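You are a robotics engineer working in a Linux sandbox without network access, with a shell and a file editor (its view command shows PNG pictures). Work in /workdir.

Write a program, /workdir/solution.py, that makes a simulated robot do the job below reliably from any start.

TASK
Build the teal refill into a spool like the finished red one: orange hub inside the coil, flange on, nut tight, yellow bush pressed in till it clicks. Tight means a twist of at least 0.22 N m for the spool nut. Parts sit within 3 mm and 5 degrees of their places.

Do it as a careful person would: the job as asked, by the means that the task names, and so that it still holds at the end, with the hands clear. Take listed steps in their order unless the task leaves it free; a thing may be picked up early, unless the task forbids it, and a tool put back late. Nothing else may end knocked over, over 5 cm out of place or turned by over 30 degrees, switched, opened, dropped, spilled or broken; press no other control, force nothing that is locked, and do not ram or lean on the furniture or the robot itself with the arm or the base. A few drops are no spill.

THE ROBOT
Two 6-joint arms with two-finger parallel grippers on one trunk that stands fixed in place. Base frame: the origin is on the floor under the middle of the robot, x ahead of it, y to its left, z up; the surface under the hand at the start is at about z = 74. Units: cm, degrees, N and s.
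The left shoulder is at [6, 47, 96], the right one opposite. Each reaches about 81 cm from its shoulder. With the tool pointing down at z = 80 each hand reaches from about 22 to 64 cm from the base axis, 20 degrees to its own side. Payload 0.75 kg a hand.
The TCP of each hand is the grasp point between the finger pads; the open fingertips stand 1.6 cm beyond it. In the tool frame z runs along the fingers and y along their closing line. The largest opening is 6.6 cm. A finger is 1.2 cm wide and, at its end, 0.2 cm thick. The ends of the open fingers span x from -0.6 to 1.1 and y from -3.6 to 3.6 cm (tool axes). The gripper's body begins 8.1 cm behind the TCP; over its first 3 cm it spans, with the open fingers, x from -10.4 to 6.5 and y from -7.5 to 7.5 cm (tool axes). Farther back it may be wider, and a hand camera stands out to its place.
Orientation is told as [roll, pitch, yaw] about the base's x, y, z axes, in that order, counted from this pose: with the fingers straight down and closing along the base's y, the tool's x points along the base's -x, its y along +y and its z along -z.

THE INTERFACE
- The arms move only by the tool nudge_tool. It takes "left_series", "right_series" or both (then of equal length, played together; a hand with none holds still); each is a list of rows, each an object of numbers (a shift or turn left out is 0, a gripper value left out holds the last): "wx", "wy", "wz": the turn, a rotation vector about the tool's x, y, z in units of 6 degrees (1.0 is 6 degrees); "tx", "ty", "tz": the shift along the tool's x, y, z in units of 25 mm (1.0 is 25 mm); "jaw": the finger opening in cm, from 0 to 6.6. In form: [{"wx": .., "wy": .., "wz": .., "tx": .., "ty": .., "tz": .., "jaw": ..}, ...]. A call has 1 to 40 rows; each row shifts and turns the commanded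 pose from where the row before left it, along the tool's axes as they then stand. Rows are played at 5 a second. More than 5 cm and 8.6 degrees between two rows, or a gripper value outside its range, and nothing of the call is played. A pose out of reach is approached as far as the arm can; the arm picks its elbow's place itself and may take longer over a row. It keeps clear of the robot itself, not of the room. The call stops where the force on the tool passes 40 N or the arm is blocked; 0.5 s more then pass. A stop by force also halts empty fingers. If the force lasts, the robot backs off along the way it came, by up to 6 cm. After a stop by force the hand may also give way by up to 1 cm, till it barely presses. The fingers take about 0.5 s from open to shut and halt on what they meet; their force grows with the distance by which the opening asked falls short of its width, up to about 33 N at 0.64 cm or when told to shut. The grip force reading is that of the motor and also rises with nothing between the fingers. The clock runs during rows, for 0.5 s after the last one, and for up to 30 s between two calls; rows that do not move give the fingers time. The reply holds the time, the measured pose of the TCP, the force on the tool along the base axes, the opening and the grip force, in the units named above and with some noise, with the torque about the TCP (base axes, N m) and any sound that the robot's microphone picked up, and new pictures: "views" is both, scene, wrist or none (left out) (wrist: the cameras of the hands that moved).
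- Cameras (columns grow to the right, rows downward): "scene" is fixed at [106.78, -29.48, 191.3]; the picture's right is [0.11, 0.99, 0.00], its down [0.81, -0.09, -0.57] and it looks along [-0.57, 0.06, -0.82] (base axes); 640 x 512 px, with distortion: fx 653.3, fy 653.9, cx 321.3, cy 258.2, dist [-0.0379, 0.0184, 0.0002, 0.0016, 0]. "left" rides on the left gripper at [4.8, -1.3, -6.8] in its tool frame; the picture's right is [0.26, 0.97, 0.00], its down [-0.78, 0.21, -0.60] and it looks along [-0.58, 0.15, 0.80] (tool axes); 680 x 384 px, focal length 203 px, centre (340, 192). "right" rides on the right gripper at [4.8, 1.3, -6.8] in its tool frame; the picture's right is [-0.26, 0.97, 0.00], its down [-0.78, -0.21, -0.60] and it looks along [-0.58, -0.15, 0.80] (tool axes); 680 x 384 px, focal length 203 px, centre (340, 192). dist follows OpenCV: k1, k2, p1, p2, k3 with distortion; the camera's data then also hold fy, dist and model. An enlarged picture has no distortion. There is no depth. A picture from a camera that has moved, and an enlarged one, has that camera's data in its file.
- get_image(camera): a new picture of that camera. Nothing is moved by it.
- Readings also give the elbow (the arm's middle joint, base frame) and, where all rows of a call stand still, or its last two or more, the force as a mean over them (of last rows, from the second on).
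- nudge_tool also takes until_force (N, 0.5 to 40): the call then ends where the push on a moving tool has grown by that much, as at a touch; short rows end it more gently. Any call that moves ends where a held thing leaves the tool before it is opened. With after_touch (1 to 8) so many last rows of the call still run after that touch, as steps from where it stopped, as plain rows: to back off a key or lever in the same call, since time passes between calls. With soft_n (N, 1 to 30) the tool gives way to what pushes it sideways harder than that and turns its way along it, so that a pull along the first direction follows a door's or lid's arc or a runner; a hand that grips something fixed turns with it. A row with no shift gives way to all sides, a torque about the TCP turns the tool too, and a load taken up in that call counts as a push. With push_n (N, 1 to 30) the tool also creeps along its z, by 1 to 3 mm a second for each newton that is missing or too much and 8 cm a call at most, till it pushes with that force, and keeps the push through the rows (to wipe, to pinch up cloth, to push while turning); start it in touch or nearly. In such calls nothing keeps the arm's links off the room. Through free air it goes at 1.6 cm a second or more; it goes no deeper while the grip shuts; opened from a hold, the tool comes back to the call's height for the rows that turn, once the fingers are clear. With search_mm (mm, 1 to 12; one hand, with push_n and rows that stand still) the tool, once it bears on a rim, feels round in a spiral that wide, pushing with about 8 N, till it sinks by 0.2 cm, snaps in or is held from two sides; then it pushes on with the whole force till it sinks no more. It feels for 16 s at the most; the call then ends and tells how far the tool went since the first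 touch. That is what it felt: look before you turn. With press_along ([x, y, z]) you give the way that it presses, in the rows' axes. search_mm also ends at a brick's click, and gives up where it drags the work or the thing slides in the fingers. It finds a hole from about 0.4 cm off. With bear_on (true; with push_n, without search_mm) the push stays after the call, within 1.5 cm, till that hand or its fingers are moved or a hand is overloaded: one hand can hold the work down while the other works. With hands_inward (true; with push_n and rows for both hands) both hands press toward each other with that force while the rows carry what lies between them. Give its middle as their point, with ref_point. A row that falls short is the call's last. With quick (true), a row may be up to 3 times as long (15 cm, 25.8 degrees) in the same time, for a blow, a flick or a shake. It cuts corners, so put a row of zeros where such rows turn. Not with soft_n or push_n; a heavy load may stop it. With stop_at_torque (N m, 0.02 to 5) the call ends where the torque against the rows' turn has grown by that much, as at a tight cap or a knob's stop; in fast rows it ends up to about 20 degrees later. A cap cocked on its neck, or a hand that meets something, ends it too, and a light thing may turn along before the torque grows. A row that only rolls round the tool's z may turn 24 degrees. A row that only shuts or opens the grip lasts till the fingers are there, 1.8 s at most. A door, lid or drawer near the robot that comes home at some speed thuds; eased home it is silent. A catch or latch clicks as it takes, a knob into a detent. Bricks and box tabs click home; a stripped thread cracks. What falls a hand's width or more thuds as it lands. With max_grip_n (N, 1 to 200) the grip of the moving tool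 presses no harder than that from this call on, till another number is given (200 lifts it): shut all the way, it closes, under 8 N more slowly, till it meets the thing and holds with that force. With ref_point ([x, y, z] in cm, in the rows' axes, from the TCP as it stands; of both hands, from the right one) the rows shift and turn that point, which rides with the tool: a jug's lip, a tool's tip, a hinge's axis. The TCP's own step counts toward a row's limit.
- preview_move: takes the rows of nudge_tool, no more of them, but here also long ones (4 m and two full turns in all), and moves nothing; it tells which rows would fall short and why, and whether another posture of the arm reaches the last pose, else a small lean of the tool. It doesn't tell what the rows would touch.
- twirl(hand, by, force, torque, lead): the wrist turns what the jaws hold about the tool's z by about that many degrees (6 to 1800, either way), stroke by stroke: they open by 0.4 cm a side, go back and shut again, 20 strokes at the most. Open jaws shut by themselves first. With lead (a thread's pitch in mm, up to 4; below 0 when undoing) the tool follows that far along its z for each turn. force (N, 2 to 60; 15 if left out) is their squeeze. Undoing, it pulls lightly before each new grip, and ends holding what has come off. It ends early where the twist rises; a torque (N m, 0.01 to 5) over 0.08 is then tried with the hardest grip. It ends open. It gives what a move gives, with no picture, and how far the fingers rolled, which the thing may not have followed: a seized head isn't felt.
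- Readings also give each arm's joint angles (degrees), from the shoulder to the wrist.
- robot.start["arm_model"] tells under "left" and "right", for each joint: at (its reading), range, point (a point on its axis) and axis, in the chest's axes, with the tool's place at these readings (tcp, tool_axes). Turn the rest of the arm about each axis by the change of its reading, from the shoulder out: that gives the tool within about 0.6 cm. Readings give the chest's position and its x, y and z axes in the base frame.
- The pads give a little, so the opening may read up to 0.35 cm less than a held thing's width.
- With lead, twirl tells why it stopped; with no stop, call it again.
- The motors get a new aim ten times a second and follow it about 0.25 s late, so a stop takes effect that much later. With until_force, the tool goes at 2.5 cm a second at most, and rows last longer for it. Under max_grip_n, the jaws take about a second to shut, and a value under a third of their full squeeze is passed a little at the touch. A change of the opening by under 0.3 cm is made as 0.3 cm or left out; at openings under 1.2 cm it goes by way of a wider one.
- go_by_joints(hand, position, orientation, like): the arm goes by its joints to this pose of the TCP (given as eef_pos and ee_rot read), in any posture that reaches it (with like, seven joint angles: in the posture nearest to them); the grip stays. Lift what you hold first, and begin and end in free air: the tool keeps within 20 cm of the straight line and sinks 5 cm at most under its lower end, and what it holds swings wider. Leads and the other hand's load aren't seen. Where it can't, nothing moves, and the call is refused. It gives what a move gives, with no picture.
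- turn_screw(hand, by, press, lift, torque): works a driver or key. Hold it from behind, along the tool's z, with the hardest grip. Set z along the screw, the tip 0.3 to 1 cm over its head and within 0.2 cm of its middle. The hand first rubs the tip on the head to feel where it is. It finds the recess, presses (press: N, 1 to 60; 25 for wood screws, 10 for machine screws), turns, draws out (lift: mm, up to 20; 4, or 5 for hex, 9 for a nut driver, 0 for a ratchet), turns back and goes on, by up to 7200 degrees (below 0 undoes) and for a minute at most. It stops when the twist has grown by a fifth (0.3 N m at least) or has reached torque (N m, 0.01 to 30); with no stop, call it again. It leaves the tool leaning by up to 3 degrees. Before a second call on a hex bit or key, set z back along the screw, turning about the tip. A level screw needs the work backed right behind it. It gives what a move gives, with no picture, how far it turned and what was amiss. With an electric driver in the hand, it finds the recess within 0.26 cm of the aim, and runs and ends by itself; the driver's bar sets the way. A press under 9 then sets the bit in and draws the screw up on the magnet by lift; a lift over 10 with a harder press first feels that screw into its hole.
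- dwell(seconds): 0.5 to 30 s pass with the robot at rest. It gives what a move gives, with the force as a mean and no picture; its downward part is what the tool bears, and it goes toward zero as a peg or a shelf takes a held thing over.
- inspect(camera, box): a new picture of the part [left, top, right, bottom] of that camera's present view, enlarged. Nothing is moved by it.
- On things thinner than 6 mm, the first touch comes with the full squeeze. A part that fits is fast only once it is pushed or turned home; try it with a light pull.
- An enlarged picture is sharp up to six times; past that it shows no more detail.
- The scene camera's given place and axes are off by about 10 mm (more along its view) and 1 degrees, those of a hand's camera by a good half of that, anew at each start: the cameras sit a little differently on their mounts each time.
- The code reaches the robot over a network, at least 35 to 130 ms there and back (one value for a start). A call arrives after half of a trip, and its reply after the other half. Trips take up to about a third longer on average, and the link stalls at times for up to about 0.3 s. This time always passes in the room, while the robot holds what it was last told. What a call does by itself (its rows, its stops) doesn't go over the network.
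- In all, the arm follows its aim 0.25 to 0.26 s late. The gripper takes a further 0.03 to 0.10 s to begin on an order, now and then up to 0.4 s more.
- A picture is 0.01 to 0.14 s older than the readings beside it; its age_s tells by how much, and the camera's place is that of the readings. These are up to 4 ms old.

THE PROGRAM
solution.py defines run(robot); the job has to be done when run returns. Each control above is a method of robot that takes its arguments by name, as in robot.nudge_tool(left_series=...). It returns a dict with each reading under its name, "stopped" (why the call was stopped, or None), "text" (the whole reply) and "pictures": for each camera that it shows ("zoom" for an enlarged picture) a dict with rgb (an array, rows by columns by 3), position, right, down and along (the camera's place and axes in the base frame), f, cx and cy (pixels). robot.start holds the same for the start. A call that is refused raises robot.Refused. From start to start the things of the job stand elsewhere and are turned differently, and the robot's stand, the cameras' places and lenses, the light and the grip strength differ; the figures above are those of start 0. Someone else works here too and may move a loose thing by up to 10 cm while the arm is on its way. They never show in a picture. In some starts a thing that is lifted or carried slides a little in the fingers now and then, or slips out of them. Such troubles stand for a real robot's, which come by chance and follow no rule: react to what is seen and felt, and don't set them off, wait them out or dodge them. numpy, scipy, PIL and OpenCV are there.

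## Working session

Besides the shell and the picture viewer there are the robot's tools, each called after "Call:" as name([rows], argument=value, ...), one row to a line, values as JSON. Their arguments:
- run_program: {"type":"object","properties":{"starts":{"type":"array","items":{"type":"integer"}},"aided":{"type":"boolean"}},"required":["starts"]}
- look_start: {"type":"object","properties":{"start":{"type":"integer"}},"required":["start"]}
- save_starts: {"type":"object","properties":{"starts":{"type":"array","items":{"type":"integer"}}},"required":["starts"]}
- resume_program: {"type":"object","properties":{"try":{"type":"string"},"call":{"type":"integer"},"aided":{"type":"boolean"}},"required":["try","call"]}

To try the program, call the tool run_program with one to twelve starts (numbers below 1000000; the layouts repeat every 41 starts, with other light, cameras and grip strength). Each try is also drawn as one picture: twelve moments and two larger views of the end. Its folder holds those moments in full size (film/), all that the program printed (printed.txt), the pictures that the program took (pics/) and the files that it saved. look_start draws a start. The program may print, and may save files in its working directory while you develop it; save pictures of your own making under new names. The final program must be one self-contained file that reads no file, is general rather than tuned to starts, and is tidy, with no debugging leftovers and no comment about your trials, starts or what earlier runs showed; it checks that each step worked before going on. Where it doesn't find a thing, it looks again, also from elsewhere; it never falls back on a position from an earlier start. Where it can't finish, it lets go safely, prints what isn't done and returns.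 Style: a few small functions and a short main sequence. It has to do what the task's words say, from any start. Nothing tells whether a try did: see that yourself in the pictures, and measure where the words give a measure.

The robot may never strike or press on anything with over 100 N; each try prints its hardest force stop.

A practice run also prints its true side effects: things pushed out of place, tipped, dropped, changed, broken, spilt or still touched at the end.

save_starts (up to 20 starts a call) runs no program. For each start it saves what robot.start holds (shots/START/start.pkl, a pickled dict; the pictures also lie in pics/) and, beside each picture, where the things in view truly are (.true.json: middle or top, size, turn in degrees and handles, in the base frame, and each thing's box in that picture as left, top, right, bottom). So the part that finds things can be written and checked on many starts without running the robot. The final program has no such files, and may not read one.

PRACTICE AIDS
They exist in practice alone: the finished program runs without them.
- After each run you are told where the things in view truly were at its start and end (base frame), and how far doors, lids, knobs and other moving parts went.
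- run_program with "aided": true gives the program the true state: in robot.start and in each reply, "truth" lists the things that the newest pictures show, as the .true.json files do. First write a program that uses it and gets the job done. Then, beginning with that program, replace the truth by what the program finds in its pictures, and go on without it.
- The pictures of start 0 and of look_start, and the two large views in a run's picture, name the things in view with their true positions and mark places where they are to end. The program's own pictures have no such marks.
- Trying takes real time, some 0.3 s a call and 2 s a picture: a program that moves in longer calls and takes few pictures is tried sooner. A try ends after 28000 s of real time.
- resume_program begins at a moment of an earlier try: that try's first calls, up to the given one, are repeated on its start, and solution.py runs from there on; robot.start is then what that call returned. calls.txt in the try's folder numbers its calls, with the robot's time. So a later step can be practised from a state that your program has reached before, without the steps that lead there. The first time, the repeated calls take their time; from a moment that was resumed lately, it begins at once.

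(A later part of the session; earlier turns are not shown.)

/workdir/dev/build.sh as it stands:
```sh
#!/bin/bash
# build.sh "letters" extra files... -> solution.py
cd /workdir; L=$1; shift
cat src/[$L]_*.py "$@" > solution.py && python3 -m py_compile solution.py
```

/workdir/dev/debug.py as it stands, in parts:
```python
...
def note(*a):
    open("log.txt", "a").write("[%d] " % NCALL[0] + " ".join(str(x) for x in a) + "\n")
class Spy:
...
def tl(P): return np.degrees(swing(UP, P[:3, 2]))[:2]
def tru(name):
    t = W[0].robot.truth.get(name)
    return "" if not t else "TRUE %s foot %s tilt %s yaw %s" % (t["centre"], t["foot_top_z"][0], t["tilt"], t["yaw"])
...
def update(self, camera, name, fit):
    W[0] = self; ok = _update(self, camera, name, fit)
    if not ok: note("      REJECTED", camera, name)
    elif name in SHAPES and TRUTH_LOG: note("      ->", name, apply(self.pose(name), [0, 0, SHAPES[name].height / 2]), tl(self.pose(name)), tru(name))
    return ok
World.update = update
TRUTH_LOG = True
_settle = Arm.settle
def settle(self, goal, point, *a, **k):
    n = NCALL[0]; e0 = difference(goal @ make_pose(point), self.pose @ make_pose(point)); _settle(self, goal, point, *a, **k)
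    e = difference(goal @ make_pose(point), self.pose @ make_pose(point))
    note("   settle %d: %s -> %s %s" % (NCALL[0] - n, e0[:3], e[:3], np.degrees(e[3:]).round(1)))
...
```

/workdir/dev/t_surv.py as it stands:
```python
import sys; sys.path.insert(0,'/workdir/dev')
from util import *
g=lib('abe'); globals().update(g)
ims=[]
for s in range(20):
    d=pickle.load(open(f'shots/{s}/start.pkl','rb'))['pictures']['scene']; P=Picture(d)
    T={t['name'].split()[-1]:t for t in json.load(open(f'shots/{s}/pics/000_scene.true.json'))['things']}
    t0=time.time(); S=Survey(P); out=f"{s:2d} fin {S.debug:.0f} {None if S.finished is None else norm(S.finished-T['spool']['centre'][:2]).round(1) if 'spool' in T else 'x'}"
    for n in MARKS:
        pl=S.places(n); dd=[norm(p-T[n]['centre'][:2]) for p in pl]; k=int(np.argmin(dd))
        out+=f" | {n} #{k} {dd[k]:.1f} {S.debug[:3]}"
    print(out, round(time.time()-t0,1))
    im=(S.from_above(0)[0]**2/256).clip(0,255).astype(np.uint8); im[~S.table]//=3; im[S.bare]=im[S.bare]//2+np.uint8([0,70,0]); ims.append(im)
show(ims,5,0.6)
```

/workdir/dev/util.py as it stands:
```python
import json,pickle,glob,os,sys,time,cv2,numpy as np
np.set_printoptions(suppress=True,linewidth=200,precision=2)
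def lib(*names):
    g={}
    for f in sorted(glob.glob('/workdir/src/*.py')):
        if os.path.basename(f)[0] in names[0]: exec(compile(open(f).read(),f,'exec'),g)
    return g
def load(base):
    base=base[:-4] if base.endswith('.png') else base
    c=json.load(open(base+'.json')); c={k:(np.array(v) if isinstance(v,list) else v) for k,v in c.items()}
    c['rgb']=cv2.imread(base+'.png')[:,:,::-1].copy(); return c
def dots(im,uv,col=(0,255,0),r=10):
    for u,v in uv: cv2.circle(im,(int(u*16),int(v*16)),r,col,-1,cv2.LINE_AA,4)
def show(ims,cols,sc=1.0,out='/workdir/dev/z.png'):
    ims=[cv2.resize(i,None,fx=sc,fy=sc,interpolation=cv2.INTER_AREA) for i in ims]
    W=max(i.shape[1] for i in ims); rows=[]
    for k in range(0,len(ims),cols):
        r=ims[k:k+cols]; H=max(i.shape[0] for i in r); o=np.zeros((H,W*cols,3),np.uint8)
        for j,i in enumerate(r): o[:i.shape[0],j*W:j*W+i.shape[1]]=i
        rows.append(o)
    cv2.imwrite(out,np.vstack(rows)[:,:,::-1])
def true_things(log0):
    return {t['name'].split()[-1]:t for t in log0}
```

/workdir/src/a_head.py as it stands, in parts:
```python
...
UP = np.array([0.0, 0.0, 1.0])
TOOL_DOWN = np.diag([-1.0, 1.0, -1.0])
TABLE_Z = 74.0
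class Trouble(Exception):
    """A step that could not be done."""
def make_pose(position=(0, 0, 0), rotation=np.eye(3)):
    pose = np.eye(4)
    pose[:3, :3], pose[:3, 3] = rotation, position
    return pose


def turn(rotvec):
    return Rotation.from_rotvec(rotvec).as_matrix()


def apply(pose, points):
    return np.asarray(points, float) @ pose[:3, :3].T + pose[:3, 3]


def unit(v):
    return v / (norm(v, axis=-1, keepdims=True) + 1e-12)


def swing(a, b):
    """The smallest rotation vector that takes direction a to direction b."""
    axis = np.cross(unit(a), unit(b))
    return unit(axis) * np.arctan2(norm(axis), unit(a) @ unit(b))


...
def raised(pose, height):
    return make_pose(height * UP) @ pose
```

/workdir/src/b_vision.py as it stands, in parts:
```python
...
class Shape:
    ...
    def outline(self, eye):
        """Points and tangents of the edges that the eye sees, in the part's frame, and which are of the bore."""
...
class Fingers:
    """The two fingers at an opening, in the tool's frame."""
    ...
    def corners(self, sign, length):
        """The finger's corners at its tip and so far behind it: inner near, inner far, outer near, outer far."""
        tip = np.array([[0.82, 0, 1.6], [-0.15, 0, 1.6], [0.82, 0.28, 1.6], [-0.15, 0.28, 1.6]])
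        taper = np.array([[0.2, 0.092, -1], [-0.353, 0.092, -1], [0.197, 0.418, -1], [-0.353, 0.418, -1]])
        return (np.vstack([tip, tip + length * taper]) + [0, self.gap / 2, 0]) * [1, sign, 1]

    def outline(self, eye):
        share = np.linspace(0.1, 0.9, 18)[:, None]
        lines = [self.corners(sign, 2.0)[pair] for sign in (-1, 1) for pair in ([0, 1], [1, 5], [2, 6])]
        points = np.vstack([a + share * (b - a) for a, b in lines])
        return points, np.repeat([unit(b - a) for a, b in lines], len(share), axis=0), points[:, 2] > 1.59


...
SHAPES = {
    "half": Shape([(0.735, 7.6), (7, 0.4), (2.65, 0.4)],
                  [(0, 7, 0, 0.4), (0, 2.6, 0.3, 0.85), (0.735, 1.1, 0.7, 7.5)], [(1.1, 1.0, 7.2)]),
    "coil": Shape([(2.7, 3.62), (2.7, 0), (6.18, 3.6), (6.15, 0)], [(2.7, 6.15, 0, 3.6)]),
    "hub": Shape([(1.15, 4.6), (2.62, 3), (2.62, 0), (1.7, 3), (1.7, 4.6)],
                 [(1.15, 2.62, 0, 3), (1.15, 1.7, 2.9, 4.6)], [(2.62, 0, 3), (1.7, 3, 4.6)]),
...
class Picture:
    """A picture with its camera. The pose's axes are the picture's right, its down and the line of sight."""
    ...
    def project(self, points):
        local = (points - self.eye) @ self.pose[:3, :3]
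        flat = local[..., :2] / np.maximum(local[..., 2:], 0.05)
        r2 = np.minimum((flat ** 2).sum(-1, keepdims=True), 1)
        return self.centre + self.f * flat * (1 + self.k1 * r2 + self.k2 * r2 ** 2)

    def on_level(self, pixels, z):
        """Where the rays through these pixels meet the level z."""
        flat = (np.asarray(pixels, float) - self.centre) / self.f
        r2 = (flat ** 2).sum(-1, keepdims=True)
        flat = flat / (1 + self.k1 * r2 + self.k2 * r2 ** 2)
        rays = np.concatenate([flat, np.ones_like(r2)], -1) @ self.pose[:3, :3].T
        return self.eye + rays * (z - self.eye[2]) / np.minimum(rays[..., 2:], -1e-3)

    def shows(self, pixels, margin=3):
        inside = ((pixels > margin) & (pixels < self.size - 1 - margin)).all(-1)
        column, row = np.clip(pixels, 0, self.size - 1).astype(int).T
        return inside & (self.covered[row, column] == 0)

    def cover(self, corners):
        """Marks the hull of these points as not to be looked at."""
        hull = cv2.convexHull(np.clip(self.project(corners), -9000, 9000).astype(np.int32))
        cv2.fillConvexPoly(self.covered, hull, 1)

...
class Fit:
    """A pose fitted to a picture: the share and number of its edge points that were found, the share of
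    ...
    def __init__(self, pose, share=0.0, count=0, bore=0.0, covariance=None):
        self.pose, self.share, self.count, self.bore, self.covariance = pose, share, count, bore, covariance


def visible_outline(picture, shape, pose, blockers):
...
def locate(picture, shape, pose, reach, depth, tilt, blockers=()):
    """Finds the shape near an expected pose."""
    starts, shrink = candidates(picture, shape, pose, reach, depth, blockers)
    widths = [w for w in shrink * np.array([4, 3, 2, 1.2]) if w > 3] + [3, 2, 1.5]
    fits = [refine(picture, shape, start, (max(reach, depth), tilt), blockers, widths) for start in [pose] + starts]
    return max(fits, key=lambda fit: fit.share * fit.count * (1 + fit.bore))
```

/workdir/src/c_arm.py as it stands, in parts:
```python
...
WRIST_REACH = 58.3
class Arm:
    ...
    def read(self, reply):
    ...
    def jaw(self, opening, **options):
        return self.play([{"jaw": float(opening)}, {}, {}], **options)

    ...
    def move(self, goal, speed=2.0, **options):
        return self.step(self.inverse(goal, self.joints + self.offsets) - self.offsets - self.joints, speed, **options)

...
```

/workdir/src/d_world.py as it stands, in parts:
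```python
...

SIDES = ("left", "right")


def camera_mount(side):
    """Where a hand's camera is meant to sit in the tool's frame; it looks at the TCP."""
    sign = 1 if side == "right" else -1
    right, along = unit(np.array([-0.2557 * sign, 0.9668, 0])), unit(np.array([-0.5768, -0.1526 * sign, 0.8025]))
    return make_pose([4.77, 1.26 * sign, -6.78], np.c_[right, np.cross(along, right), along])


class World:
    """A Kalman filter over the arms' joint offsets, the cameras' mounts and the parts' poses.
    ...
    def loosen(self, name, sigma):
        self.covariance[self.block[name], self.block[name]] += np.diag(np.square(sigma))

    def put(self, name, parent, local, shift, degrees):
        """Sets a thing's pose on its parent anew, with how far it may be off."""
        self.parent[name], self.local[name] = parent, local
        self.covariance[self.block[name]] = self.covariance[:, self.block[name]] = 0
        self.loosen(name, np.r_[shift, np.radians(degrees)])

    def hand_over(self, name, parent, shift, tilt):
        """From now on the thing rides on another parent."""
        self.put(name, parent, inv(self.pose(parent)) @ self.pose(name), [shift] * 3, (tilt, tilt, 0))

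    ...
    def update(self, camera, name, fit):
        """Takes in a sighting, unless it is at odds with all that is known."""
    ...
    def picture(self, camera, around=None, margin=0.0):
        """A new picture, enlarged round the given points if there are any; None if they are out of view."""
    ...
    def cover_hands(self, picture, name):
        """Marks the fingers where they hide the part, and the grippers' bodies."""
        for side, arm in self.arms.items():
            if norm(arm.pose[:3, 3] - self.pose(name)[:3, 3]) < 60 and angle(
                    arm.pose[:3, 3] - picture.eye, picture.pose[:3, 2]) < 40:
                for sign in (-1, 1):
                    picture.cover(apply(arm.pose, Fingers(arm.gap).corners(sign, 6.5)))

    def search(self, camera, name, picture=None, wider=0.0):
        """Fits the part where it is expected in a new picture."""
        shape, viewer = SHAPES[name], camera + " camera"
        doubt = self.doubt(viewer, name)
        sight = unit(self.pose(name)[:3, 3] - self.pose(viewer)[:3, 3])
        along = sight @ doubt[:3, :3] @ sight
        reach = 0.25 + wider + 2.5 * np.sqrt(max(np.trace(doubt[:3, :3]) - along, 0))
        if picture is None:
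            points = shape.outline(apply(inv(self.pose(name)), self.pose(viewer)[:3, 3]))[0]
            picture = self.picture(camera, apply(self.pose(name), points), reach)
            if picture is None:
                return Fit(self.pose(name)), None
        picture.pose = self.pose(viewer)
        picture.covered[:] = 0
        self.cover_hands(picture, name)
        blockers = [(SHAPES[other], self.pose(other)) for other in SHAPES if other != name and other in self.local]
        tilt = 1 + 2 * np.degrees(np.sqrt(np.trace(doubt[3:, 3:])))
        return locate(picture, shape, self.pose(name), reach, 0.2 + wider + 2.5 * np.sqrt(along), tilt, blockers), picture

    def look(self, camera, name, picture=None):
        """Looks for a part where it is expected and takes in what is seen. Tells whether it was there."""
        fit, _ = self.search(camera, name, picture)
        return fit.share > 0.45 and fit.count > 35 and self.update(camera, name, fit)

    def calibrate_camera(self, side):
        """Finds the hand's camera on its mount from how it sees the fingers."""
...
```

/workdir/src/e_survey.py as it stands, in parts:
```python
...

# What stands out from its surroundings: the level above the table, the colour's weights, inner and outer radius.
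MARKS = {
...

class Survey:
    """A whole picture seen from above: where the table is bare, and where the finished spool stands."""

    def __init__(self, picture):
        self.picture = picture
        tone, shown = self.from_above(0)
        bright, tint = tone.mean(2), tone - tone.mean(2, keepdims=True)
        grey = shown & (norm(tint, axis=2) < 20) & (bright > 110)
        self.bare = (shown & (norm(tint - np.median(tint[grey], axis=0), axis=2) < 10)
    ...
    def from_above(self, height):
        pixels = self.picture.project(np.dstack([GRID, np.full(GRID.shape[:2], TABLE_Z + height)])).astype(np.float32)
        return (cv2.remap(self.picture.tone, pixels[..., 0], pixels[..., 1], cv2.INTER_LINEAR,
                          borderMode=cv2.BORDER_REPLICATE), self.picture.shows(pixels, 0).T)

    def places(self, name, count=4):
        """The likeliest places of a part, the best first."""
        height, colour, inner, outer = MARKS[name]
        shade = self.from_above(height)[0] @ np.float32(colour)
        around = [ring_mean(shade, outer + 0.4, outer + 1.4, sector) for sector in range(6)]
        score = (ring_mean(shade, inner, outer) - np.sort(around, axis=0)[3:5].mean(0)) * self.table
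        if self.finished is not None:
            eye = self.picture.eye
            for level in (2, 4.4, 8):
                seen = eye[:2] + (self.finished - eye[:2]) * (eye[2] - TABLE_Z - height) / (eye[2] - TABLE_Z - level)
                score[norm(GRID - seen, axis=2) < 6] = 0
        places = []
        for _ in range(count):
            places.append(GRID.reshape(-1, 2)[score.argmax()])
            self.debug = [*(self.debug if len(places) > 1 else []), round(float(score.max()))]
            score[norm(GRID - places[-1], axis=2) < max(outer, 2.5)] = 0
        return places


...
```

```bash
cd /workdir && python3 - <<'EOF'
import re
p='src/b_vision.py'; s=open(p).read()
s=s.replace("column, row = np.clip(pixels, 0, self.size - 1).astype(int).T\n        return inside & (self.covered[row, column] == 0)","at = np.clip(pixels, 0, self.size - 1).astype(int)\n        return inside & (self.covered[at[..., 1], at[..., 0]] == 0)")
open(p,'w').write(s)
p='src/e_survey.py'; s=open(p).read()
s=s.replace("self.picture.shows(pixels, 0).T)","self.picture.shows(pixels, 0))")
open(p,'w').write(s)
EOF
python3 dev/t_surv.py
```

```text
 0 fin 16 1.3 | half #1 1.3 [35, 33, 8] | flange #0 1.9 [35, 33, 8] | coil #0 0.4 [67, 20, 16] | hub #1 0.3 [91, 88, 35] | nut #0 0.3 [71, 47, 34] | bush #0 0.1 [80, 20, 14] 0.7
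 1 fin 15 x | half #1 1.5 [36, 35, 10] | flange #0 1.0 [36, 35, 10] | coil #0 3.0 [52, 22, 19] | hub #1 1.7 [93, 78, 77] | nut #0 3.9 [80, 68, 51] | bush #0 3.4 [78, 15, 15] 0.7
 2 fin 11 x | half #1 2.2 [26, 21, 17] | flange #0 2.6 [26, 21, 17] | coil #0 0.8 [58, 23, 21] | hub #1 0.8 [100, 78, 55] | nut #0 0.0 [81, 71, 57] | bush #0 0.7 [61, 28, 24] 0.7
 3 fin 11 x | half #0 1.6 [50, 50, 12] | flange #1 2.4 [50, 50, 12] | coil #0 1.6 [58, 18, 14] | hub #0 1.3 [98, 86, 58] | nut #1 1.5 [56, 54, 46] | bush #0 1.2 [99, 26, 16] 0.7
 4 fin 14 x | half #1 3.2 [29, 25, 8] | flange #0 3.3 [29, 25, 8] | coil #0 4.0 [66, 22, 16] | hub #2 1.3 [101, 97, 54] | nut #0 3.2 [73, 57, 48] | bush #0 3.4 [74, 29, 14] 0.7
 5 fin 16 0.6 | half #1 0.7 [29, 26, 8] | flange #0 0.7 [29, 26, 8] | coil #0 0.5 [76, 23, 18] | hub #1 0.9 [94, 93, 37] | nut #0 0.5 [69, 52, 38] | bush #0 0.4 [98, 25, 22] 0.7
 6 fin 15 x | half #1 3.5 [39, 36, 10] | flange #0 4.4 [39, 36, 10] | coil #0 3.3 [67, 21, 16] | hub #1 3.1 [86, 71, 30] | nut #1 2.9 [58, 54, 41] | bush #0 2.7 [94, 31, 26] 0.7
 7 fin 14 x | half #1 1.1 [57, 54, 16] | flange #0 0.7 [57, 54, 16] | coil #0 2.5 [39, 24, 16] | hub #1 1.3 [79, 79, 74] | nut #0 3.1 [72, 67, 52] | bush #0 2.7 [76, 13, 13] 0.7
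 8 fin 18 1.9 | half #1 2.2 [31, 28, 15] | flange #0 2.0 [31, 28, 15] | coil #0 3.4 [61, 17, 16] | hub #3 0.6 [99, 95, 56] | nut #0 3.5 [69, 46, 45] | bush #0 3.0 [82, 20, 13] 0.6
 9 fin 12 x | half #1 1.3 [44, 40, 11] | flange #0 1.7 [44, 40, 11] | coil #0 1.6 [68, 23, 17] | hub #1 1.6 [90, 85, 25] | nut #0 1.9 [70, 64, 61] | bush #0 1.9 [80, 32, 28] 0.7
10 fin 11 x | half #1 2.1 [37, 34, 9] | flange #0 2.2 [37, 34, 9] | coil #0 1.3 [74, 21, 17] | hub #1 1.2 [97, 77, 19] | nut #0 1.3 [70, 60, 44] | bush #0 1.4 [72, 32, 29] 0.7
11 fin 13 x | half #1 1.1 [31, 29, 14] | flange #0 1.5 [31, 29, 14] | coil #0 1.7 [73, 24, 20] | hub #2 0.6 [96, 95, 29] | nut #0 1.5 [66, 45, 34] | bush #0 1.2 [116, 28, 23] 0.7
12 fin 12 1.7 | half #1 1.7 [32, 30, 10] | flange #0 2.0 [32, 30, 10] | coil #0 2.6 [52, 20, 18] | hub #1 1.9 [94, 82, 48] | nut #0 2.7 [75, 71, 51] | bush #0 2.2 [85, 26, 21] 0.7
13 fin 11 x | half #1 1.2 [44, 40, 11] | flange #0 1.9 [44, 40, 11] | coil #0 0.6 [49, 23, 21] | hub #0 0.6 [91, 85, 39] | nut #1 0.2 [69, 67, 48] | bush #0 1.0 [86, 27, 25] 0.7
14 fin 11 x | half #1 0.5 [33, 31, 9] | flange #0 0.3 [33, 31, 9] | coil #0 1.0 [82, 22, 17] | hub #1 1.5 [84, 31, 25] | nut #1 1.7 [48, 42, 35] | bush #0 1.4 [60, 22, 14] 0.7
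15 fin 14 1.1 | half #1 0.6 [40, 34, 24] | flange #0 0.7 [40, 34, 24] | coil #0 0.4 [81, 18, 17] | hub #1 0.7 [95, 41, 24] | nut #1 7.0 [63, 60, 56] | bush #0 1.1 [52, 18, 17] 0.7
16 fin 11 x | half #1 3.9 [33, 30, 12] | flange #0 4.8 [33, 30, 12] | coil #0 4.0 [55, 19, 18] | hub #3 1.8 [95, 76, 54] | nut #0 3.8 [77, 71, 47] | bush #0 3.6 [65, 24, 15] 0.7
17 fin 14 x | half #1 1.7 [44, 40, 13] | flange #0 2.0 [44, 40, 13] | coil #0 1.7 [60, 24, 19] | hub #0 1.0 [94, 93, 78] | nut #0 1.8 [60, 56, 44] | bush #0 1.9 [83, 30, 20] 0.7
18 fin 11 1.6 | half #1 1.4 [46, 44, 13] | flange #0 1.9 [46, 44, 13] | coil #0 1.1 [58, 24, 16] | hub #1 1.5 [83, 79, 27] | nut #0 1.3 [68, 62, 40] | bush #0 1.4 [70, 30, 25] 0.7
19 fin 16 x | half #1 0.9 [49, 45, 18] | flange #0 1.2 [49, 45, 18] | coil #0 0.9 [75, 17, 16] | hub #1 0.5 [86, 79, 21] | nut #0 0.7 [53, 45, 44] | bush #0 0.9 [90, 31, 29] 0.7
```

View /workdir/dev/z.png

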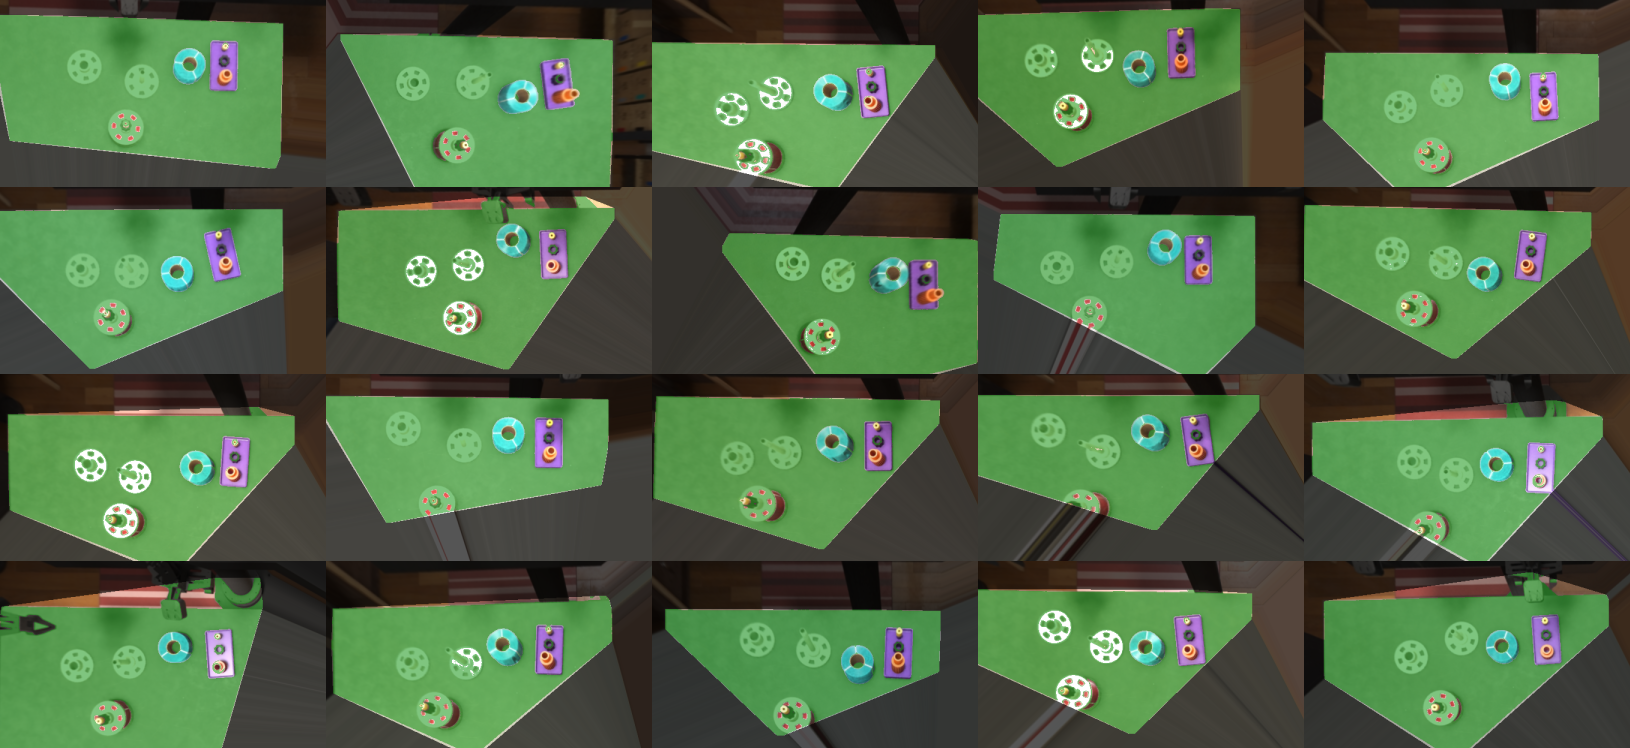

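```bash
cd /workdir && python3 - <<'EOF'
p='src/e_survey.py'; s=open(p).read()
a=s.index("# What stands out"); b=s.index("class Survey")
s=s[:a]+'''# How a part stands out: its height above the table, a measure of its colour, its inner and outer radius.
MARKS = {
    "half": (0.4, lambda r, g, b: np.minimum(r, b), 5.7, 7.0),
    "flange": (0.4, lambda r, g, b: np.minimum(r, b), 5.7, 7.0),
    "coil": (3.6, lambda r, g, b: np.minimum(g, b) - r, 3.0, 6.2),
    "hub": (3.2, lambda r, g, b: np.maximum(np.minimum(r - g, g - b), 0), 0, 2.6),
    "nut": (1.6, lambda r, g, b: -np.maximum(r, b), 1.1, 2.2),
    "bush": (2.3, lambda r, g, b: np.maximum(g - b - np.abs(r - g), 0), 0, 1.25),
}


'''+s[b:]
s=s.replace("shade = self.from_above(height)[0] @ np.float32(colour)","tone, shown = self.from_above(height)\n        shade = colour(*cv2.split(tone))")
s=s.replace("np.sort(around, axis=0)[3:5].mean(0)) * self.table","np.sort(around, axis=0)[3:5].mean(0)) * self.table * shown")
open(p,'w').write(s)
EOF
python3 dev/t_surv.py | cut -c1-230; python3 - <<'EOF'
import json,numpy as np
for s in range(20):
    T={t['name'].split()[-1]:np.array(t['centre']) for t in json.load(open(f'/workdir/shots/{s}/pics/000_scene.true.json'))['things']}
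    d=lambda n,y: np.hypot(T[n][0]-6,T[n][1]-y)
    print(s,' '.join(f"{n} R{d(n,-47):.0f}"+(f"/L{d(n,47):.0f}" if n not in('flange',) else '') for n in ('half','flange','coil','hub','nut','bush')), 'half-coil %.0f half-fl %.0f coil-tray %.0f'%tuple(np.linalg.norm((T[a]-T[b])[:2]) for a,b in (('half','coil'),('half','flange'),('coil','tray'))))
EOF
```

```text
 0 fin 16 1.3 | half #1 1.3 [39, 36, 10] | flange #0 1.9 [39, 36, 10] | coil #0 0.4 [67, 20, 17] | hub #0 0.3 [38, 10, 9] | nut #0 0.3 [85, 42, 30] | bush #0 0.1 [22, 3, 3] 0.7
 1 fin 15 x | half #1 1.5 [38, 37, 11] | flange #0 1.0 [38, 37, 11] | coil #0 2.8 [51, 25, 22] | hub #0 1.7 [36, 31, 16] | nut #0 3.9 [94, 60, 42] | bush #0 3.1 [32, 5, 4] 0.7
 2 fin 11 x | half #1 2.2 [33, 28, 16] | flange #0 2.6 [33, 28, 16] | coil #0 0.8 [58, 24, 23] | hub #0 0.7 [27, 17, 11] | nut #0 0.3 [90, 56, 35] | bush #0 0.7 [10, 6, 5] 0.7
 3 fin 11 x | half #0 1.6 [56, 55, 15] | flange #1 2.4 [56, 55, 15] | coil #0 1.6 [58, 18, 15] | hub #0 1.3 [46, 19, 18] | nut #0 1.5 [69, 43, 40] | bush #0 1.2 [55, 5, 3] 0.7
 4 fin 14 x | half #1 3.2 [34, 30, 12] | flange #0 3.3 [34, 30, 12] | coil #0 3.7 [66, 19, 19] | hub #0 2.6 [35, 16, 15] | nut #2 1.2 [88, 49, 34] | bush #0 3.1 [19, 6, 6] 0.7
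 5 fin 16 0.6 | half #1 0.7 [30, 26, 8] | flange #0 0.7 [30, 26, 8] | coil #0 0.5 [76, 23, 19] | hub #0 0.3 [31, 18, 10] | nut #0 0.5 [85, 54, 33] | bush #0 0.3 [48, 3, 3] 0.7
 6 fin 15 x | half #1 3.5 [44, 42, 16] | flange #0 4.4 [44, 42, 16] | coil #0 3.3 [67, 20, 16] | hub #0 2.6 [21, 14, 12] | nut #0 2.9 [61, 51, 36] | bush #0 2.7 [43, 5, 3] 0.7
 7 fin 14 x | half #1 1.1 [61, 59, 16] | flange #0 0.7 [61, 59, 16] | coil #0 2.3 [39, 24, 19] | hub #0 1.0 [35, 31, 18] | nut #0 3.1 [83, 50, 48] | bush #0 2.3 [46, 4, 4] 0.7
 8 fin 18 1.9 | half #1 2.0 [31, 28, 19] | flange #0 2.0 [31, 28, 19] | coil #0 3.4 [61, 20, 19] | hub #3 0.6 [40, 14, 8] | nut #0 3.3 [83, 45, 31] | bush #0 3.0 [25, 4, 3] 0.7
 9 fin 12 x | half #1 1.3 [51, 46, 13] | flange #0 1.7 [51, 46, 13] | coil #0 1.6 [68, 23, 17] | hub #0 1.4 [33, 12, 10] | nut #0 1.9 [80, 64, 53] | bush #0 1.8 [32, 6, 5] 0.7
10 fin 11 x | half #1 2.1 [45, 41, 11] | flange #0 2.2 [45, 41, 11] | coil #0 1.3 [73, 20, 18] | hub #0 1.4 [25, 14, 8] | nut #0 1.3 [78, 50, 30] | bush #0 1.7 [22, 6, 5] 0.7
11 fin 13 x | half #1 1.1 [36, 33, 12] | flange #0 1.5 [36, 33, 12] | coil #0 1.5 [73, 24, 19] | hub #0 1.4 [34, 12, 11] | nut #0 1.5 [81, 41, 26] | bush #0 1.0 [66, 7, 6] 0.7
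12 fin 12 1.7 | half #1 1.7 [35, 32, 11] | flange #0 2.0 [35, 32, 11] | coil #0 2.6 [52, 21, 19] | hub #0 1.8 [33, 18, 12] | nut #0 2.7 [85, 54, 31] | bush #0 2.2 [33, 3, 3] 0.7
13 fin 11 x | half #1 1.2 [48, 44, 11] | flange #0 1.9 [48, 44, 11] | coil #0 0.6 [49, 24, 22] | hub #0 0.9 [36, 15, 12] | nut #0 0.2 [78, 56, 29] | bush #0 1.0 [41, 7, 5] 0.7
14 fin 11 x | half #1 0.5 [35, 33, 9] | flange #0 0.3 [35, 33, 9] | coil #0 1.0 [82, 22, 19] | hub #1 1.4 [10, 6, 6] | nut #0 1.5 [54, 47, 32] | bush #0 1.4 [12, 6, 3] 0.7
15 fin 14 1.1 | half #1 0.6 [44, 38, 24] | flange #0 0.7 [44, 38, 24] | coil #0 0.4 [81, 18, 17] | hub #3 1.2 [10, 9, 9] | nut #3 0.8 [61, 56, 54] | bush #0 1.1 [15, 3, 3] 0.7
16 fin 11 x | half #1 3.9 [39, 35, 14] | flange #0 5.0 [39, 35, 14] | coil #0 4.0 [56, 20, 19] | hub #3 1.8 [33, 13, 13] | nut #0 3.8 [93, 60, 32] | bush #0 3.4 [20, 10, 6] 0.7
17 fin 14 x | half #1 1.7 [45, 40, 14] | flange #0 2.0 [45, 40, 14] | coil #0 1.7 [61, 25, 19] | hub #0 1.0 [40, 20, 10] | nut #2 1.3 [75, 55, 35] | bush #0 1.6 [40, 5, 4] 0.6
18 fin 11 1.6 | half #1 1.4 [54, 52, 17] | flange #0 1.9 [54, 52, 17] | coil #0 1.1 [58, 24, 16] | hub #0 1.3 [28, 14, 9] | nut #0 1.3 [77, 56, 31] | bush #0 1.4 [23, 6, 5] 0.7
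19 fin 16 x | half #1 0.9 [51, 47, 18] | flange #0 1.2 [51, 47, 18] | coil #0 0.9 [75, 18, 15] | hub #0 0.8 [22, 11, 6] | nut #0 0.7 [68, 48, 44] | bush #0 0.8 [41, 6, 4] 0.7
0 half R48/L86 flange R38 coil R54/L66 hub R68/L58 nut R64/L53 bush R61/L49 half-coil 20 half-fl 24 coil-tray 15
1 half R47/L82 flange R43 coil R63/L72 hub R76/L58 nut R71/L54 bush R67/L50 half-coil 18 half-fl 25 coil-tray 19
2 half R50/L93 flange R54 coil R62/L73 hub R76/L66 nut R70/L60 bush R67/L57 half-coil 25 half-fl 19 coil-tray 15
3 half R32/L90 flange R36 coil R47/L77 hub R57/L61 nut R53/L58 bush R50/L55 half-coil 20 half-fl 24 coil-tray 18
4 half R48/L88 flange R51 coil R60/L65 hub R79/L62 nut R74/L57 bush R71/L53 half-coil 25 half-fl 21 coil-tray 17
5 half R46/L89 flange R43 coil R58/L74 hub R69/L57 nut R64/L54 bush R60/L51 half-coil 19 half-fl 20 coil-tray 20
6 half R44/L87 flange R44 coil R49/L65 hub R68/L58 nut R64/L54 bush R61/L50 half-coil 23 half-fl 21 coil-tray 17
7 half R58/L71 flange R44 coil R73/L57 hub R91/L56 nut R87/L50 bush R84/L45 half-coil 20 half-fl 20 coil-tray 16
8 half R42/L83 flange R40 coil R51/L64 hub R69/L58 nut R64/L53 bush R62/L50 half-coil 20 half-fl 25 coil-tray 15
9 half R44/L85 flange R37 coil R58/L73 hub R68/L58 nut R65/L53 bush R62/L49 half-coil 18 half-fl 22 coil-tray 20
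10 half R56/L93 flange R48 coil R67/L70 hub R79/L63 nut R74/L57 bush R72/L52 half-coil 27 half-fl 19 coil-tray 15
11 half R42/L83 flange R31 coil R51/L66 hub R68/L58 nut R64/L53 bush R61/L49 half-coil 18 half-fl 26 coil-tray 17
12 half R43/L89 flange R43 coil R53/L68 hub R69/L58 nut R65/L53 bush R62/L50 half-coil 22 half-fl 20 coil-tray 17
13 half R43/L89 flange R33 coil R49/L68 hub R69/L58 nut R64/L53 bush R60/L51 half-coil 22 half-fl 24 coil-tray 18
14 half R56/L86 flange R45 coil R62/L70 hub R79/L65 nut R75/L58 bush R72/L54 half-coil 18 half-fl 18 coil-tray 17
15 half R53/L93 flange R53 coil R57/L73 hub R75/L65 nut R70/L60 bush R66/L56 half-coil 22 half-fl 22 coil-tray 18
16 half R50/L90 flange R47 coil R55/L73 hub R71/L64 nut R67/L58 bush R64/L54 half-coil 18 half-fl 23 coil-tray 18
17 half R53/L78 flange R41 coil R71/L69 hub R82/L59 nut R78/L53 bush R75/L49 half-coil 20 half-fl 23 coil-tray 17
18 half R47/L92 flange R38 coil R56/L77 hub R68/L66 nut R63/L61 bush R59/L58 half-coil 18 half-fl 23 coil-tray 17
19 half R48/L78 flange R47 coil R63/L66 hub R78/L56 nut R74/L50 bush R71/L46 half-coil 18 half-fl 22 coil-tray 18
```

```bash
cd /workdir && python3 - <<'EOF'
p='src/d_world.py'; s=open(p).read()
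s=s.replace('''    def search(self, camera, name, picture=None, wider=0.0):
        """Fits the part where it is expected in a new picture."""
        shape, viewer = SHAPES[name], camera + " camera"
        doubt = self.doubt(viewer, name)
        sight = unit(self.pose(name)[:3, 3] - self.pose(viewer)[:3, 3])
        along = sight @ doubt[:3, :3] @ sight
        reach = 0.25 + wider + 2.5 * np.sqrt(max(np.trace(doubt[:3, :3]) - along, 0))
        if picture is None:
            points = shape.outline(apply(inv(self.pose(name)), self.pose(viewer)[:3, 3]))[0]
            picture = self.picture(camera, apply(self.pose(name), points), reach)
            if picture is None:
                return Fit(self.pose(name)), None
        picture.pose = self.pose(viewer)
        picture.covered[:] = 0
        self.cover_hands(picture, name)
        blockers = [(SHAPES[other], self.pose(other)) for other in SHAPES if other != name and other in self.local]
        tilt = 1 + 2 * np.degrees(np.sqrt(np.trace(doubt[3:, 3:])))
        return locate(picture, shape, self.pose(name), reach, 0.2 + wider + 2.5 * np.sqrt(along), tilt, blockers), picture

    def look(self, camera, name, picture=None):
        """Looks for a part where it is expected and takes in what is seen. Tells whether it was there."""
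        fit, _ = self.search(camera, name, picture)
        return fit.share > 0.45 and fit.count > 35 and self.update(camera, name, fit)
''','''    def look(self, camera, name, reach=None):
        """Looks for a part where it is expected and takes in what is seen. Tells whether it was there."""
        shape, pose, eye = SHAPES[name], self.pose(name), self.pose(camera + " camera")[:3, 3]
        doubt = self.doubt(camera + " camera", name)
        along = unit(pose[:3, 3] - eye) @ doubt[:3, :3] @ unit(pose[:3, 3] - eye)
        depth = 2 * reach if reach else 0.2 + 2.5 * np.sqrt(along)
        reach = reach or 0.25 + 2.5 * np.sqrt(max(np.trace(doubt[:3, :3]) - along, 0))
        picture = self.picture(camera, apply(pose, shape.outline(apply(inv(pose), eye))[0]), reach)
        if picture is None:
            return False
        self.cover_hands(picture, name)
        blockers = [(SHAPES[other], self.pose(other)) for other in SHAPES if other != name and other in self.local]
        tilt = 1 + 2 * np.degrees(np.sqrt(np.trace(doubt[3:, 3:])))
        fit = locate(picture, shape, self.pose(name), reach, depth, tilt, blockers)
        return fit.good and self.update(camera, name, fit)

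    def survey(self, camera):
        picture = self.picture(camera)
        for arm in self.arms.values():
            if arm.side != camera:
                picture.cover(apply(arm.pose, np.vstack([hand_points(arm.gap), HAND_BODY - 14 * UP])))
        return Survey(picture)

    def find(self, name, survey, camera):
        """Tries the places where the survey has the part's colour, till an enlarged picture shows its shape."""
        for place in survey.places(name):
            seen = self.pose(camera + " camera") if camera == "scene" else survey.picture.pose
            pixel = survey.picture.project(np.r_[place, TABLE_Z + MARKS[name][0]])
            place = Picture(self.robot.start["pictures"][camera], seen).on_level(pixel, TABLE_Z + MARKS[name][0])
            on_tray = SHAPES[name].radius < 3
            self.put(name, None, make_pose([*place[:2], TABLE_Z + 0.3 * on_tray]), (8, 8, 0.1 + 0.2 * on_tray), (0.2, 0.2, 0))
            if self.look(camera, name, 1.8):
                return True
        del self.local[name]
        return False
''')
s=s.replace('''SIDES = ("left", "right")
''','''SIDES = ("left", "right")
HAND_BODY = np.array([[x, y, -8.1] for x in np.linspace(-10.4, 6.5, 9) for y in np.linspace(-7.5, 7.5, 8)]
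                     + [[x, y, -6.5] for x in (4, 6.5) for y in (-2, 0, 2)])


def hand_points(gap):
    """Points all over the fingers and the front of the gripper's body, in the tool's frame."""
    return np.vstack([Fingers(gap).corners(sign, length) for sign in (-1, 1) for length in (2, 3.5, 5, 6.5)] + [HAND_BODY])
''')
open(p,'w').write(s)
p='src/b_vision.py'; s=open(p).read()
s=s.replace('''        self.pose, self.share, self.count, self.bore, self.covariance = pose, share, count, bore, covariance
''','''        self.pose, self.share, self.count, self.bore, self.covariance = pose, share, count, bore, covariance
        self.good = share > 0.45 and count > 35
''')
open(p,'w').write(s)
EOF
cat > src/f_grip.py <<'EOF'


# ---------------------------------------------------------------- taking and carrying

# The fingertips' height above the part's underside, the opening to come with, the opening read when holding.
GRIPS = {"half": (5.6, 4.5, 2.0), "coil": (2.6, 5.4, 3.3), "hub": (3.45, 5.2, 3.24), "flange": (0.75, 6.6, 4.9),
         "nut": (0.4, 6.4, 4.45), "bush": (1.35, 4.5, 2.29)}
TIP = np.array([0.33, 0, 1.6])
COIL_WALL, COIL_ROLL = 4.45, 13
CARRY_Z = TABLE_Z + 9.6


def bearing(arm, place):
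    return np.degrees(np.arctan2(place[1] - arm.shoulder[1], place[0] - arm.shoulder[0]))


def tool_rotation(yaw, lean=0, roll=0):
    return Rotation.from_euler("xyz", [roll, -lean, yaw], degrees=True).as_matrix() @ TOOL_DOWN


def grip_pose(arm, name, place, twist, lean, wall):
    """The tool's pose on a part. The coil is held by its left or right wall, rolled away from the spindle."""
    rotation = tool_rotation(bearing(arm, place) + twist, lean, wall * COIL_ROLL)
    tip = place + GRIPS[name][0] * UP - wall * COIL_WALL * unit(rotation[:, 1] * [1, 1, 0])
    return make_pose(tip - rotation @ (TIP * [0.3, 1, 1] if name == "nut" else TIP), rotation)


def clearance(world, name, points):
    """How far the points stay from the other parts."""
    least = 9.0
    for other in SHAPES:
        if other != name and other in world.local:
            local = apply(inv(world.pose(other)), points)
            for _, radius, _, top in SHAPES[other].tubes:
                least = min(least, np.maximum(norm(local[:, :2], axis=1) - radius, local[:, 2] - top).min())
    return least


def plan_grip(world, arm, name, goal, most_lean=40):
    """The most upright grip that reaches the part and its goal and keeps the hand clear; None if there is none."""
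    pose, options = world.pose(name), []
    twists = np.arange(-90, 91, 15.0)
    if name == "nut":
        lobe = np.degrees(np.arctan2(pose[1, 0], pose[0, 0])) - bearing(arm, pose[:3, 3])
        twists = lobe % 45 + np.arange(-90, 90, 45)
    for twist in twists:
        for lean in np.arange(0, most_lean + 1, 4):
            for wall in (-1, 1) if name == "coil" else (0,):
                grip = twist, lean, wall
                start, end = (grip_pose(arm, name, place, *grip) for place in (pose[:3, 3], goal))
                stretch = max(arm.stretch(start), arm.stretch(raised(start, 3)), arm.stretch(end),
                              arm.stretch(raised(end, CARRY_Z - goal[2] if goal[2] > TABLE_Z + 0.2 else 3)))
                if stretch < WRIST_REACH:
                    room = min(clearance(world, name, apply(start, hand_points(GRIPS[name][1]))),
                               clearance(world, name, apply(end, hand_points(0)[32 * 2:])))
                    cost = lean + 0.15 * abs(twist) + 3 * max(stretch - 55, 0) + 25 * max(1.2 - room, 0)
                    options.append((cost, grip))
    return min(options)[1] if options else None


def within_reach(arm, pose):
    while arm.stretch(pose) > WRIST_REACH:
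        pose = make_pose(0.3 * unit((arm.shoulder - pose[:3, 3]) * [1, 1, 0])) @ pose
    return pose


def park(arm):
    place = np.array([29, 0.85 * arm.shoulder[1], 97])
    if arm.pose[2, 3] < 90:
        arm.move(within_reach(arm, raised(arm.pose, 90 - arm.pose[2, 3])))
    arm.move(make_pose(place, tool_rotation(bearing(arm, place))), 3)


def require(condition, what):
    if not condition:
        raise Trouble(what)


def pick(world, arm, name, grip):
    """Comes down on a part in steps, looking at it from each, shuts the fingers and lifts it."""
    def goal(height):
        return within_reach(arm, raised(grip_pose(arm, name, world.pose(name)[:3, 3], *grip), height))

    arm.jaw(GRIPS[name][1])
    arm.move(goal(max(12 - GRIPS[name][0], 6)), 2.5)
    require(world.look(arm.side, name), f"the {name} is not where it was")
    arm.move(goal(3))
    require(world.look(arm.side, name), f"the {name} is not where it was")
    arm.settle(goal(3), TIP, 0.1, 0.3, 1)
    arm.move(goal(0), 1)
    arm.settle(goal(0), TIP, 0.08, 0.1, 0.8)
    require(world.look(arm.side, name), f"the {name} is not between the fingers")
    arm.jaw(0)
    require(abs(arm.gap - GRIPS[name][2]) < 0.5, f"the fingers did not shut on the {name}")
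    world.hand_over(name, arm.side, 0.2, 3)
    world.look(arm.side, name)
    arm.move(within_reach(arm, raised(arm.pose, 3)), 1.2)
    world.loosen(arm.side, np.radians([0.05, 0.2, 0.2, 0.4, 0.4, 0.1]))
    check_hold(world, arm, name)
    arm.move(within_reach(arm, raised(arm.pose, CARRY_Z - world.pose(name)[2, 3])))


def check_hold(world, arm, name):
    """Sees how the part lies in the fingers now."""
    require(arm.gap > GRIPS[name][2] / 2, f"the {name} slipped out of the fingers")
    for shift, tilt in ((0.15, 2), (0.6, 8)):
        world.loosen(name, [shift, shift, shift, np.radians(tilt), np.radians(tilt), 0])
        if world.look(arm.side, name):
            return
    raise Trouble(f"the {name} is not seen in the fingers")


def holding_at(world, arm, name, target):
    """The tool's pose that holds the part at the target, turned along with the arm."""
    part = world.pose(name)
    rotation = turn(np.radians(bearing(arm, target[:3, 3]) - bearing(arm, part[:3, 3])) * UP)
    rotation = turn(swing(rotation @ part[:3, 2], target[:3, 2])) @ rotation @ arm.pose[:3, :3]
    return make_pose(target[:3, 3] - rotation @ world.local[name][:3, 3], rotation)


def bring(world, arm, name, target, speed=2.0, exact=None, **options):
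    """Carries the part to the target; exact: the sideways, upward and tilt errors to trim it to."""
    goal = within_reach(arm, holding_at(world, arm, name, target))
    arm.move(goal, speed, **options)
    if exact:
        arm.settle(goal, world.local[name][:3, 3], *exact)


def release(world, arm, name, parent, wider=1.2):
    world.hand_over(name, parent, 0.15, 2)
    arm.jaw(min(arm.gap + wider, 6.6))
    arm.move(within_reach(arm, raised(arm.pose, 2.5)), 1)
    arm.move(within_reach(arm, raised(arm.pose, max(CARRY_Z + 3 - arm.pose[2, 3], 1))))
EOF
cat > dev/main.py <<'EOF'

SEATS = {"coil": 0.4, "hub": 0.9, "flange": 4.0, "nut": 5.7, "bush": 6.6}
def over(w, h): return make_pose(w.pose("half")[:3, 3] + h * UP)
def rel(w, name): 
    P = inv(w.pose("half")) @ w.pose(name); note("  REL", name, P[:3, 3], tl(P), "| T", tru(name), tru("half"))
def snap(w, tag, r=5):
    c = w.pose("half")[:3, 3] + 6 * UP + unit(np.random.default_rng(0).normal(size=(40, 3))) * r
    for cam in ("scene", "right"):
        p = w.picture(cam, c, 0.3)
        if p is not None: cv2.imwrite("snap_%s_%s.jpg" % (tag, cam), p.rgb[:, :, ::-1])
def fetch(w, arm, name):
    for _ in range(3):
        try:
            grip = plan_grip(w, arm, name, over(w, SEATS[name])[:3, 3], 0 if name == "nut" else 40); note("PICK", name, grip)
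            return pick(w, arm, name, grip)
        except Trouble as t:
            note("TROUBLE", t); arm.jaw(6.6); park(arm); w.find(name, w.survey("scene"), "scene")
def align(w, arm, name, h):
    check_hold(w, arm, name); w.look("right", "half")
    for other in ("coil", "hub", "flange"):
        if w.parent[other] == "half": w.look("right", other)
    rel(w, name)
    arm.settle(holding_at(w, arm, name, over(w, h)), w.local[name][:3, 3]); rel(w, name)
def run(robot):
    robot = Spy(robot); w = World(robot); W[0] = w; arm = w.arms["right"]
    for side in SIDES: park(w.arms[side]); note("calib", w.calibrate_camera(side))
    S = w.survey("scene")
    for name in SHAPES: note("FIND", name, w.find(name, S, "scene"))
    p = w.pose("half")[:3, 3]; arm.move(within_reach(arm, make_pose(p + 14 * UP, tool_rotation(bearing(arm, p))))); w.look("right", "half")
    for name, gates in (("coil", [1.6]), ("hub", [7.9]), ("flange", [5.9]), ("nut", [7.9]), ("bush", [7.9])):
        fetch(w, arm, name); bring(w, arm, name, over(w, 9.6)); align(w, arm, name, 9.6)
        for h in gates: bring(w, arm, name, over(w, h), 1, (.04, .15, .7)); align(w, arm, name, h)
        snap(w, name + "0")
        if name == "nut":
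            bring(w, arm, name, over(w, 5.7), .25, until_force=10); check_hold(w, arm, name); rel(w, name); snap(w, "nut1", 3)
            for k in range(3):
                r = arm.read(robot.twirl(hand="right", by=360, force=20, torque=0.05, lead=2)); arm.heading[:] = 0
                w.hand_over(name, "half", .4, 2); w.look("right", name); rel(w, name); snap(w, "nut%d" % (k + 2), 3)
            release(w, arm, name, "half"); continue
        if name == "bush":
            bring(w, arm, name, over(w, 6.4), .25, until_force=25); check_hold(w, arm, name); rel(w, name); snap(w, "bush1", 3)
        else:
            bring(w, arm, name, over(w, SEATS[name]), .5); check_hold(w, arm, name); rel(w, name); snap(w, name + "1")
        release(w, arm, name, "half", 0.8); w.look("right", name); w.look("scene", name); rel(w, name)
    snap(w, "end"); park(arm)
EOF
sed -i 's/if not ok: note("      REJECTED", camera, name)/if not ok: note("      REJECTED", camera, name)/' dev/debug.py
sed -i 's/^TRUTH_LOG = True/TRUTH_LOG = False/' dev/debug.py
dev/build.sh abcdef dev/debug.py dev/main.py && echo ok
```

```text
ok
```

Call:
run_program(starts=[3], aided=true)

```text
start 3: the simulator could not run this start; take another
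```

```bash
cd /workdir && ls runs && tail -5 solution.py | cut -c1-150
```

```text
002_start12
003_start12
004_start12
005_start12
005_start8
006_start12
006_start8
007_start3
008_start3
            bring(w, arm, name, over(w, 6.4), .25, until_force=25); check_hold(w, arm, name); rel(w, name); snap(w, "bush1", 3)
        else:
            bring(w, arm, name, over(w, SEATS[name]), .5); check_hold(w, arm, name); rel(w, name); snap(w, name + "1")
        release(w, arm, name, "half", 0.8); w.look("right", name); w.look("scene", name); rel(w, name)
    snap(w, "end"); park(arm)
```

Call:
run_program(starts=[44], aided=true)

```text
start 44: the program crashed; ended at 112 s after 93 calls; force stops 1, the hardest at 40 N; side effects: rf hub is still touched; picture: runs/009_start44/film.png
truly, at the start (base frame, cm): empty spool half middle [37.0, -37.8, 77.8], turned 178.0 degrees; teal refill coil middle [44.0, -19.5, 75.8], turned 41.0 degrees; orange hub middle [42.3, -2.5, 76.7], turned -89.0 degrees; top flange middle [38.6, -61.7, 74.9], turned -115.0 degrees; spool nut middle [35.0, -2.7, 75.1], turned -89.0 degrees; yellow bush middle [29.6, -2.9, 75.5], turned -89.0 degrees; purple parts tray middle [36.8, -2.7, 74.7], turned -89.0 degrees; finished red spool middle [62.1, -46.6, 78.3], turned -97.0 degrees
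truly, at the end (base frame, cm): empty spool half middle [37.0, -37.8, 77.8], turned 178.0 degrees; teal refill coil middle [38.6, -61.9, 76.2], turned -19.0 degrees; orange hub middle [39.1, -62.1, 79.5], turned -159.0 degrees; top flange middle [38.6, -61.9, 74.9], turned -115.0 degrees; spool nut middle [35.0, -2.7, 75.1], turned -89.0 degrees; yellow bush middle [29.6, -2.9, 75.5], turned -89.0 degrees; finished red spool middle [62.1, -46.6, 78.3], turned -97.0 degrees
Traceback (most recent call last):
  File "solution.py", line 896, in run
    bring(w, arm, name, over(w, SEATS[name]), .5); check_hold(w, arm, name); rel(w, name); snap(w, name + "1")
                                                   ~~~~~~~~~~^^^^^^^^^^^^^^
  File "solution.py", line 779, in check_hold
    raise Trouble(f"the {name} is not seen in the fingers")
<run_path>.Trouble: the hub is not seen in the fingers
```

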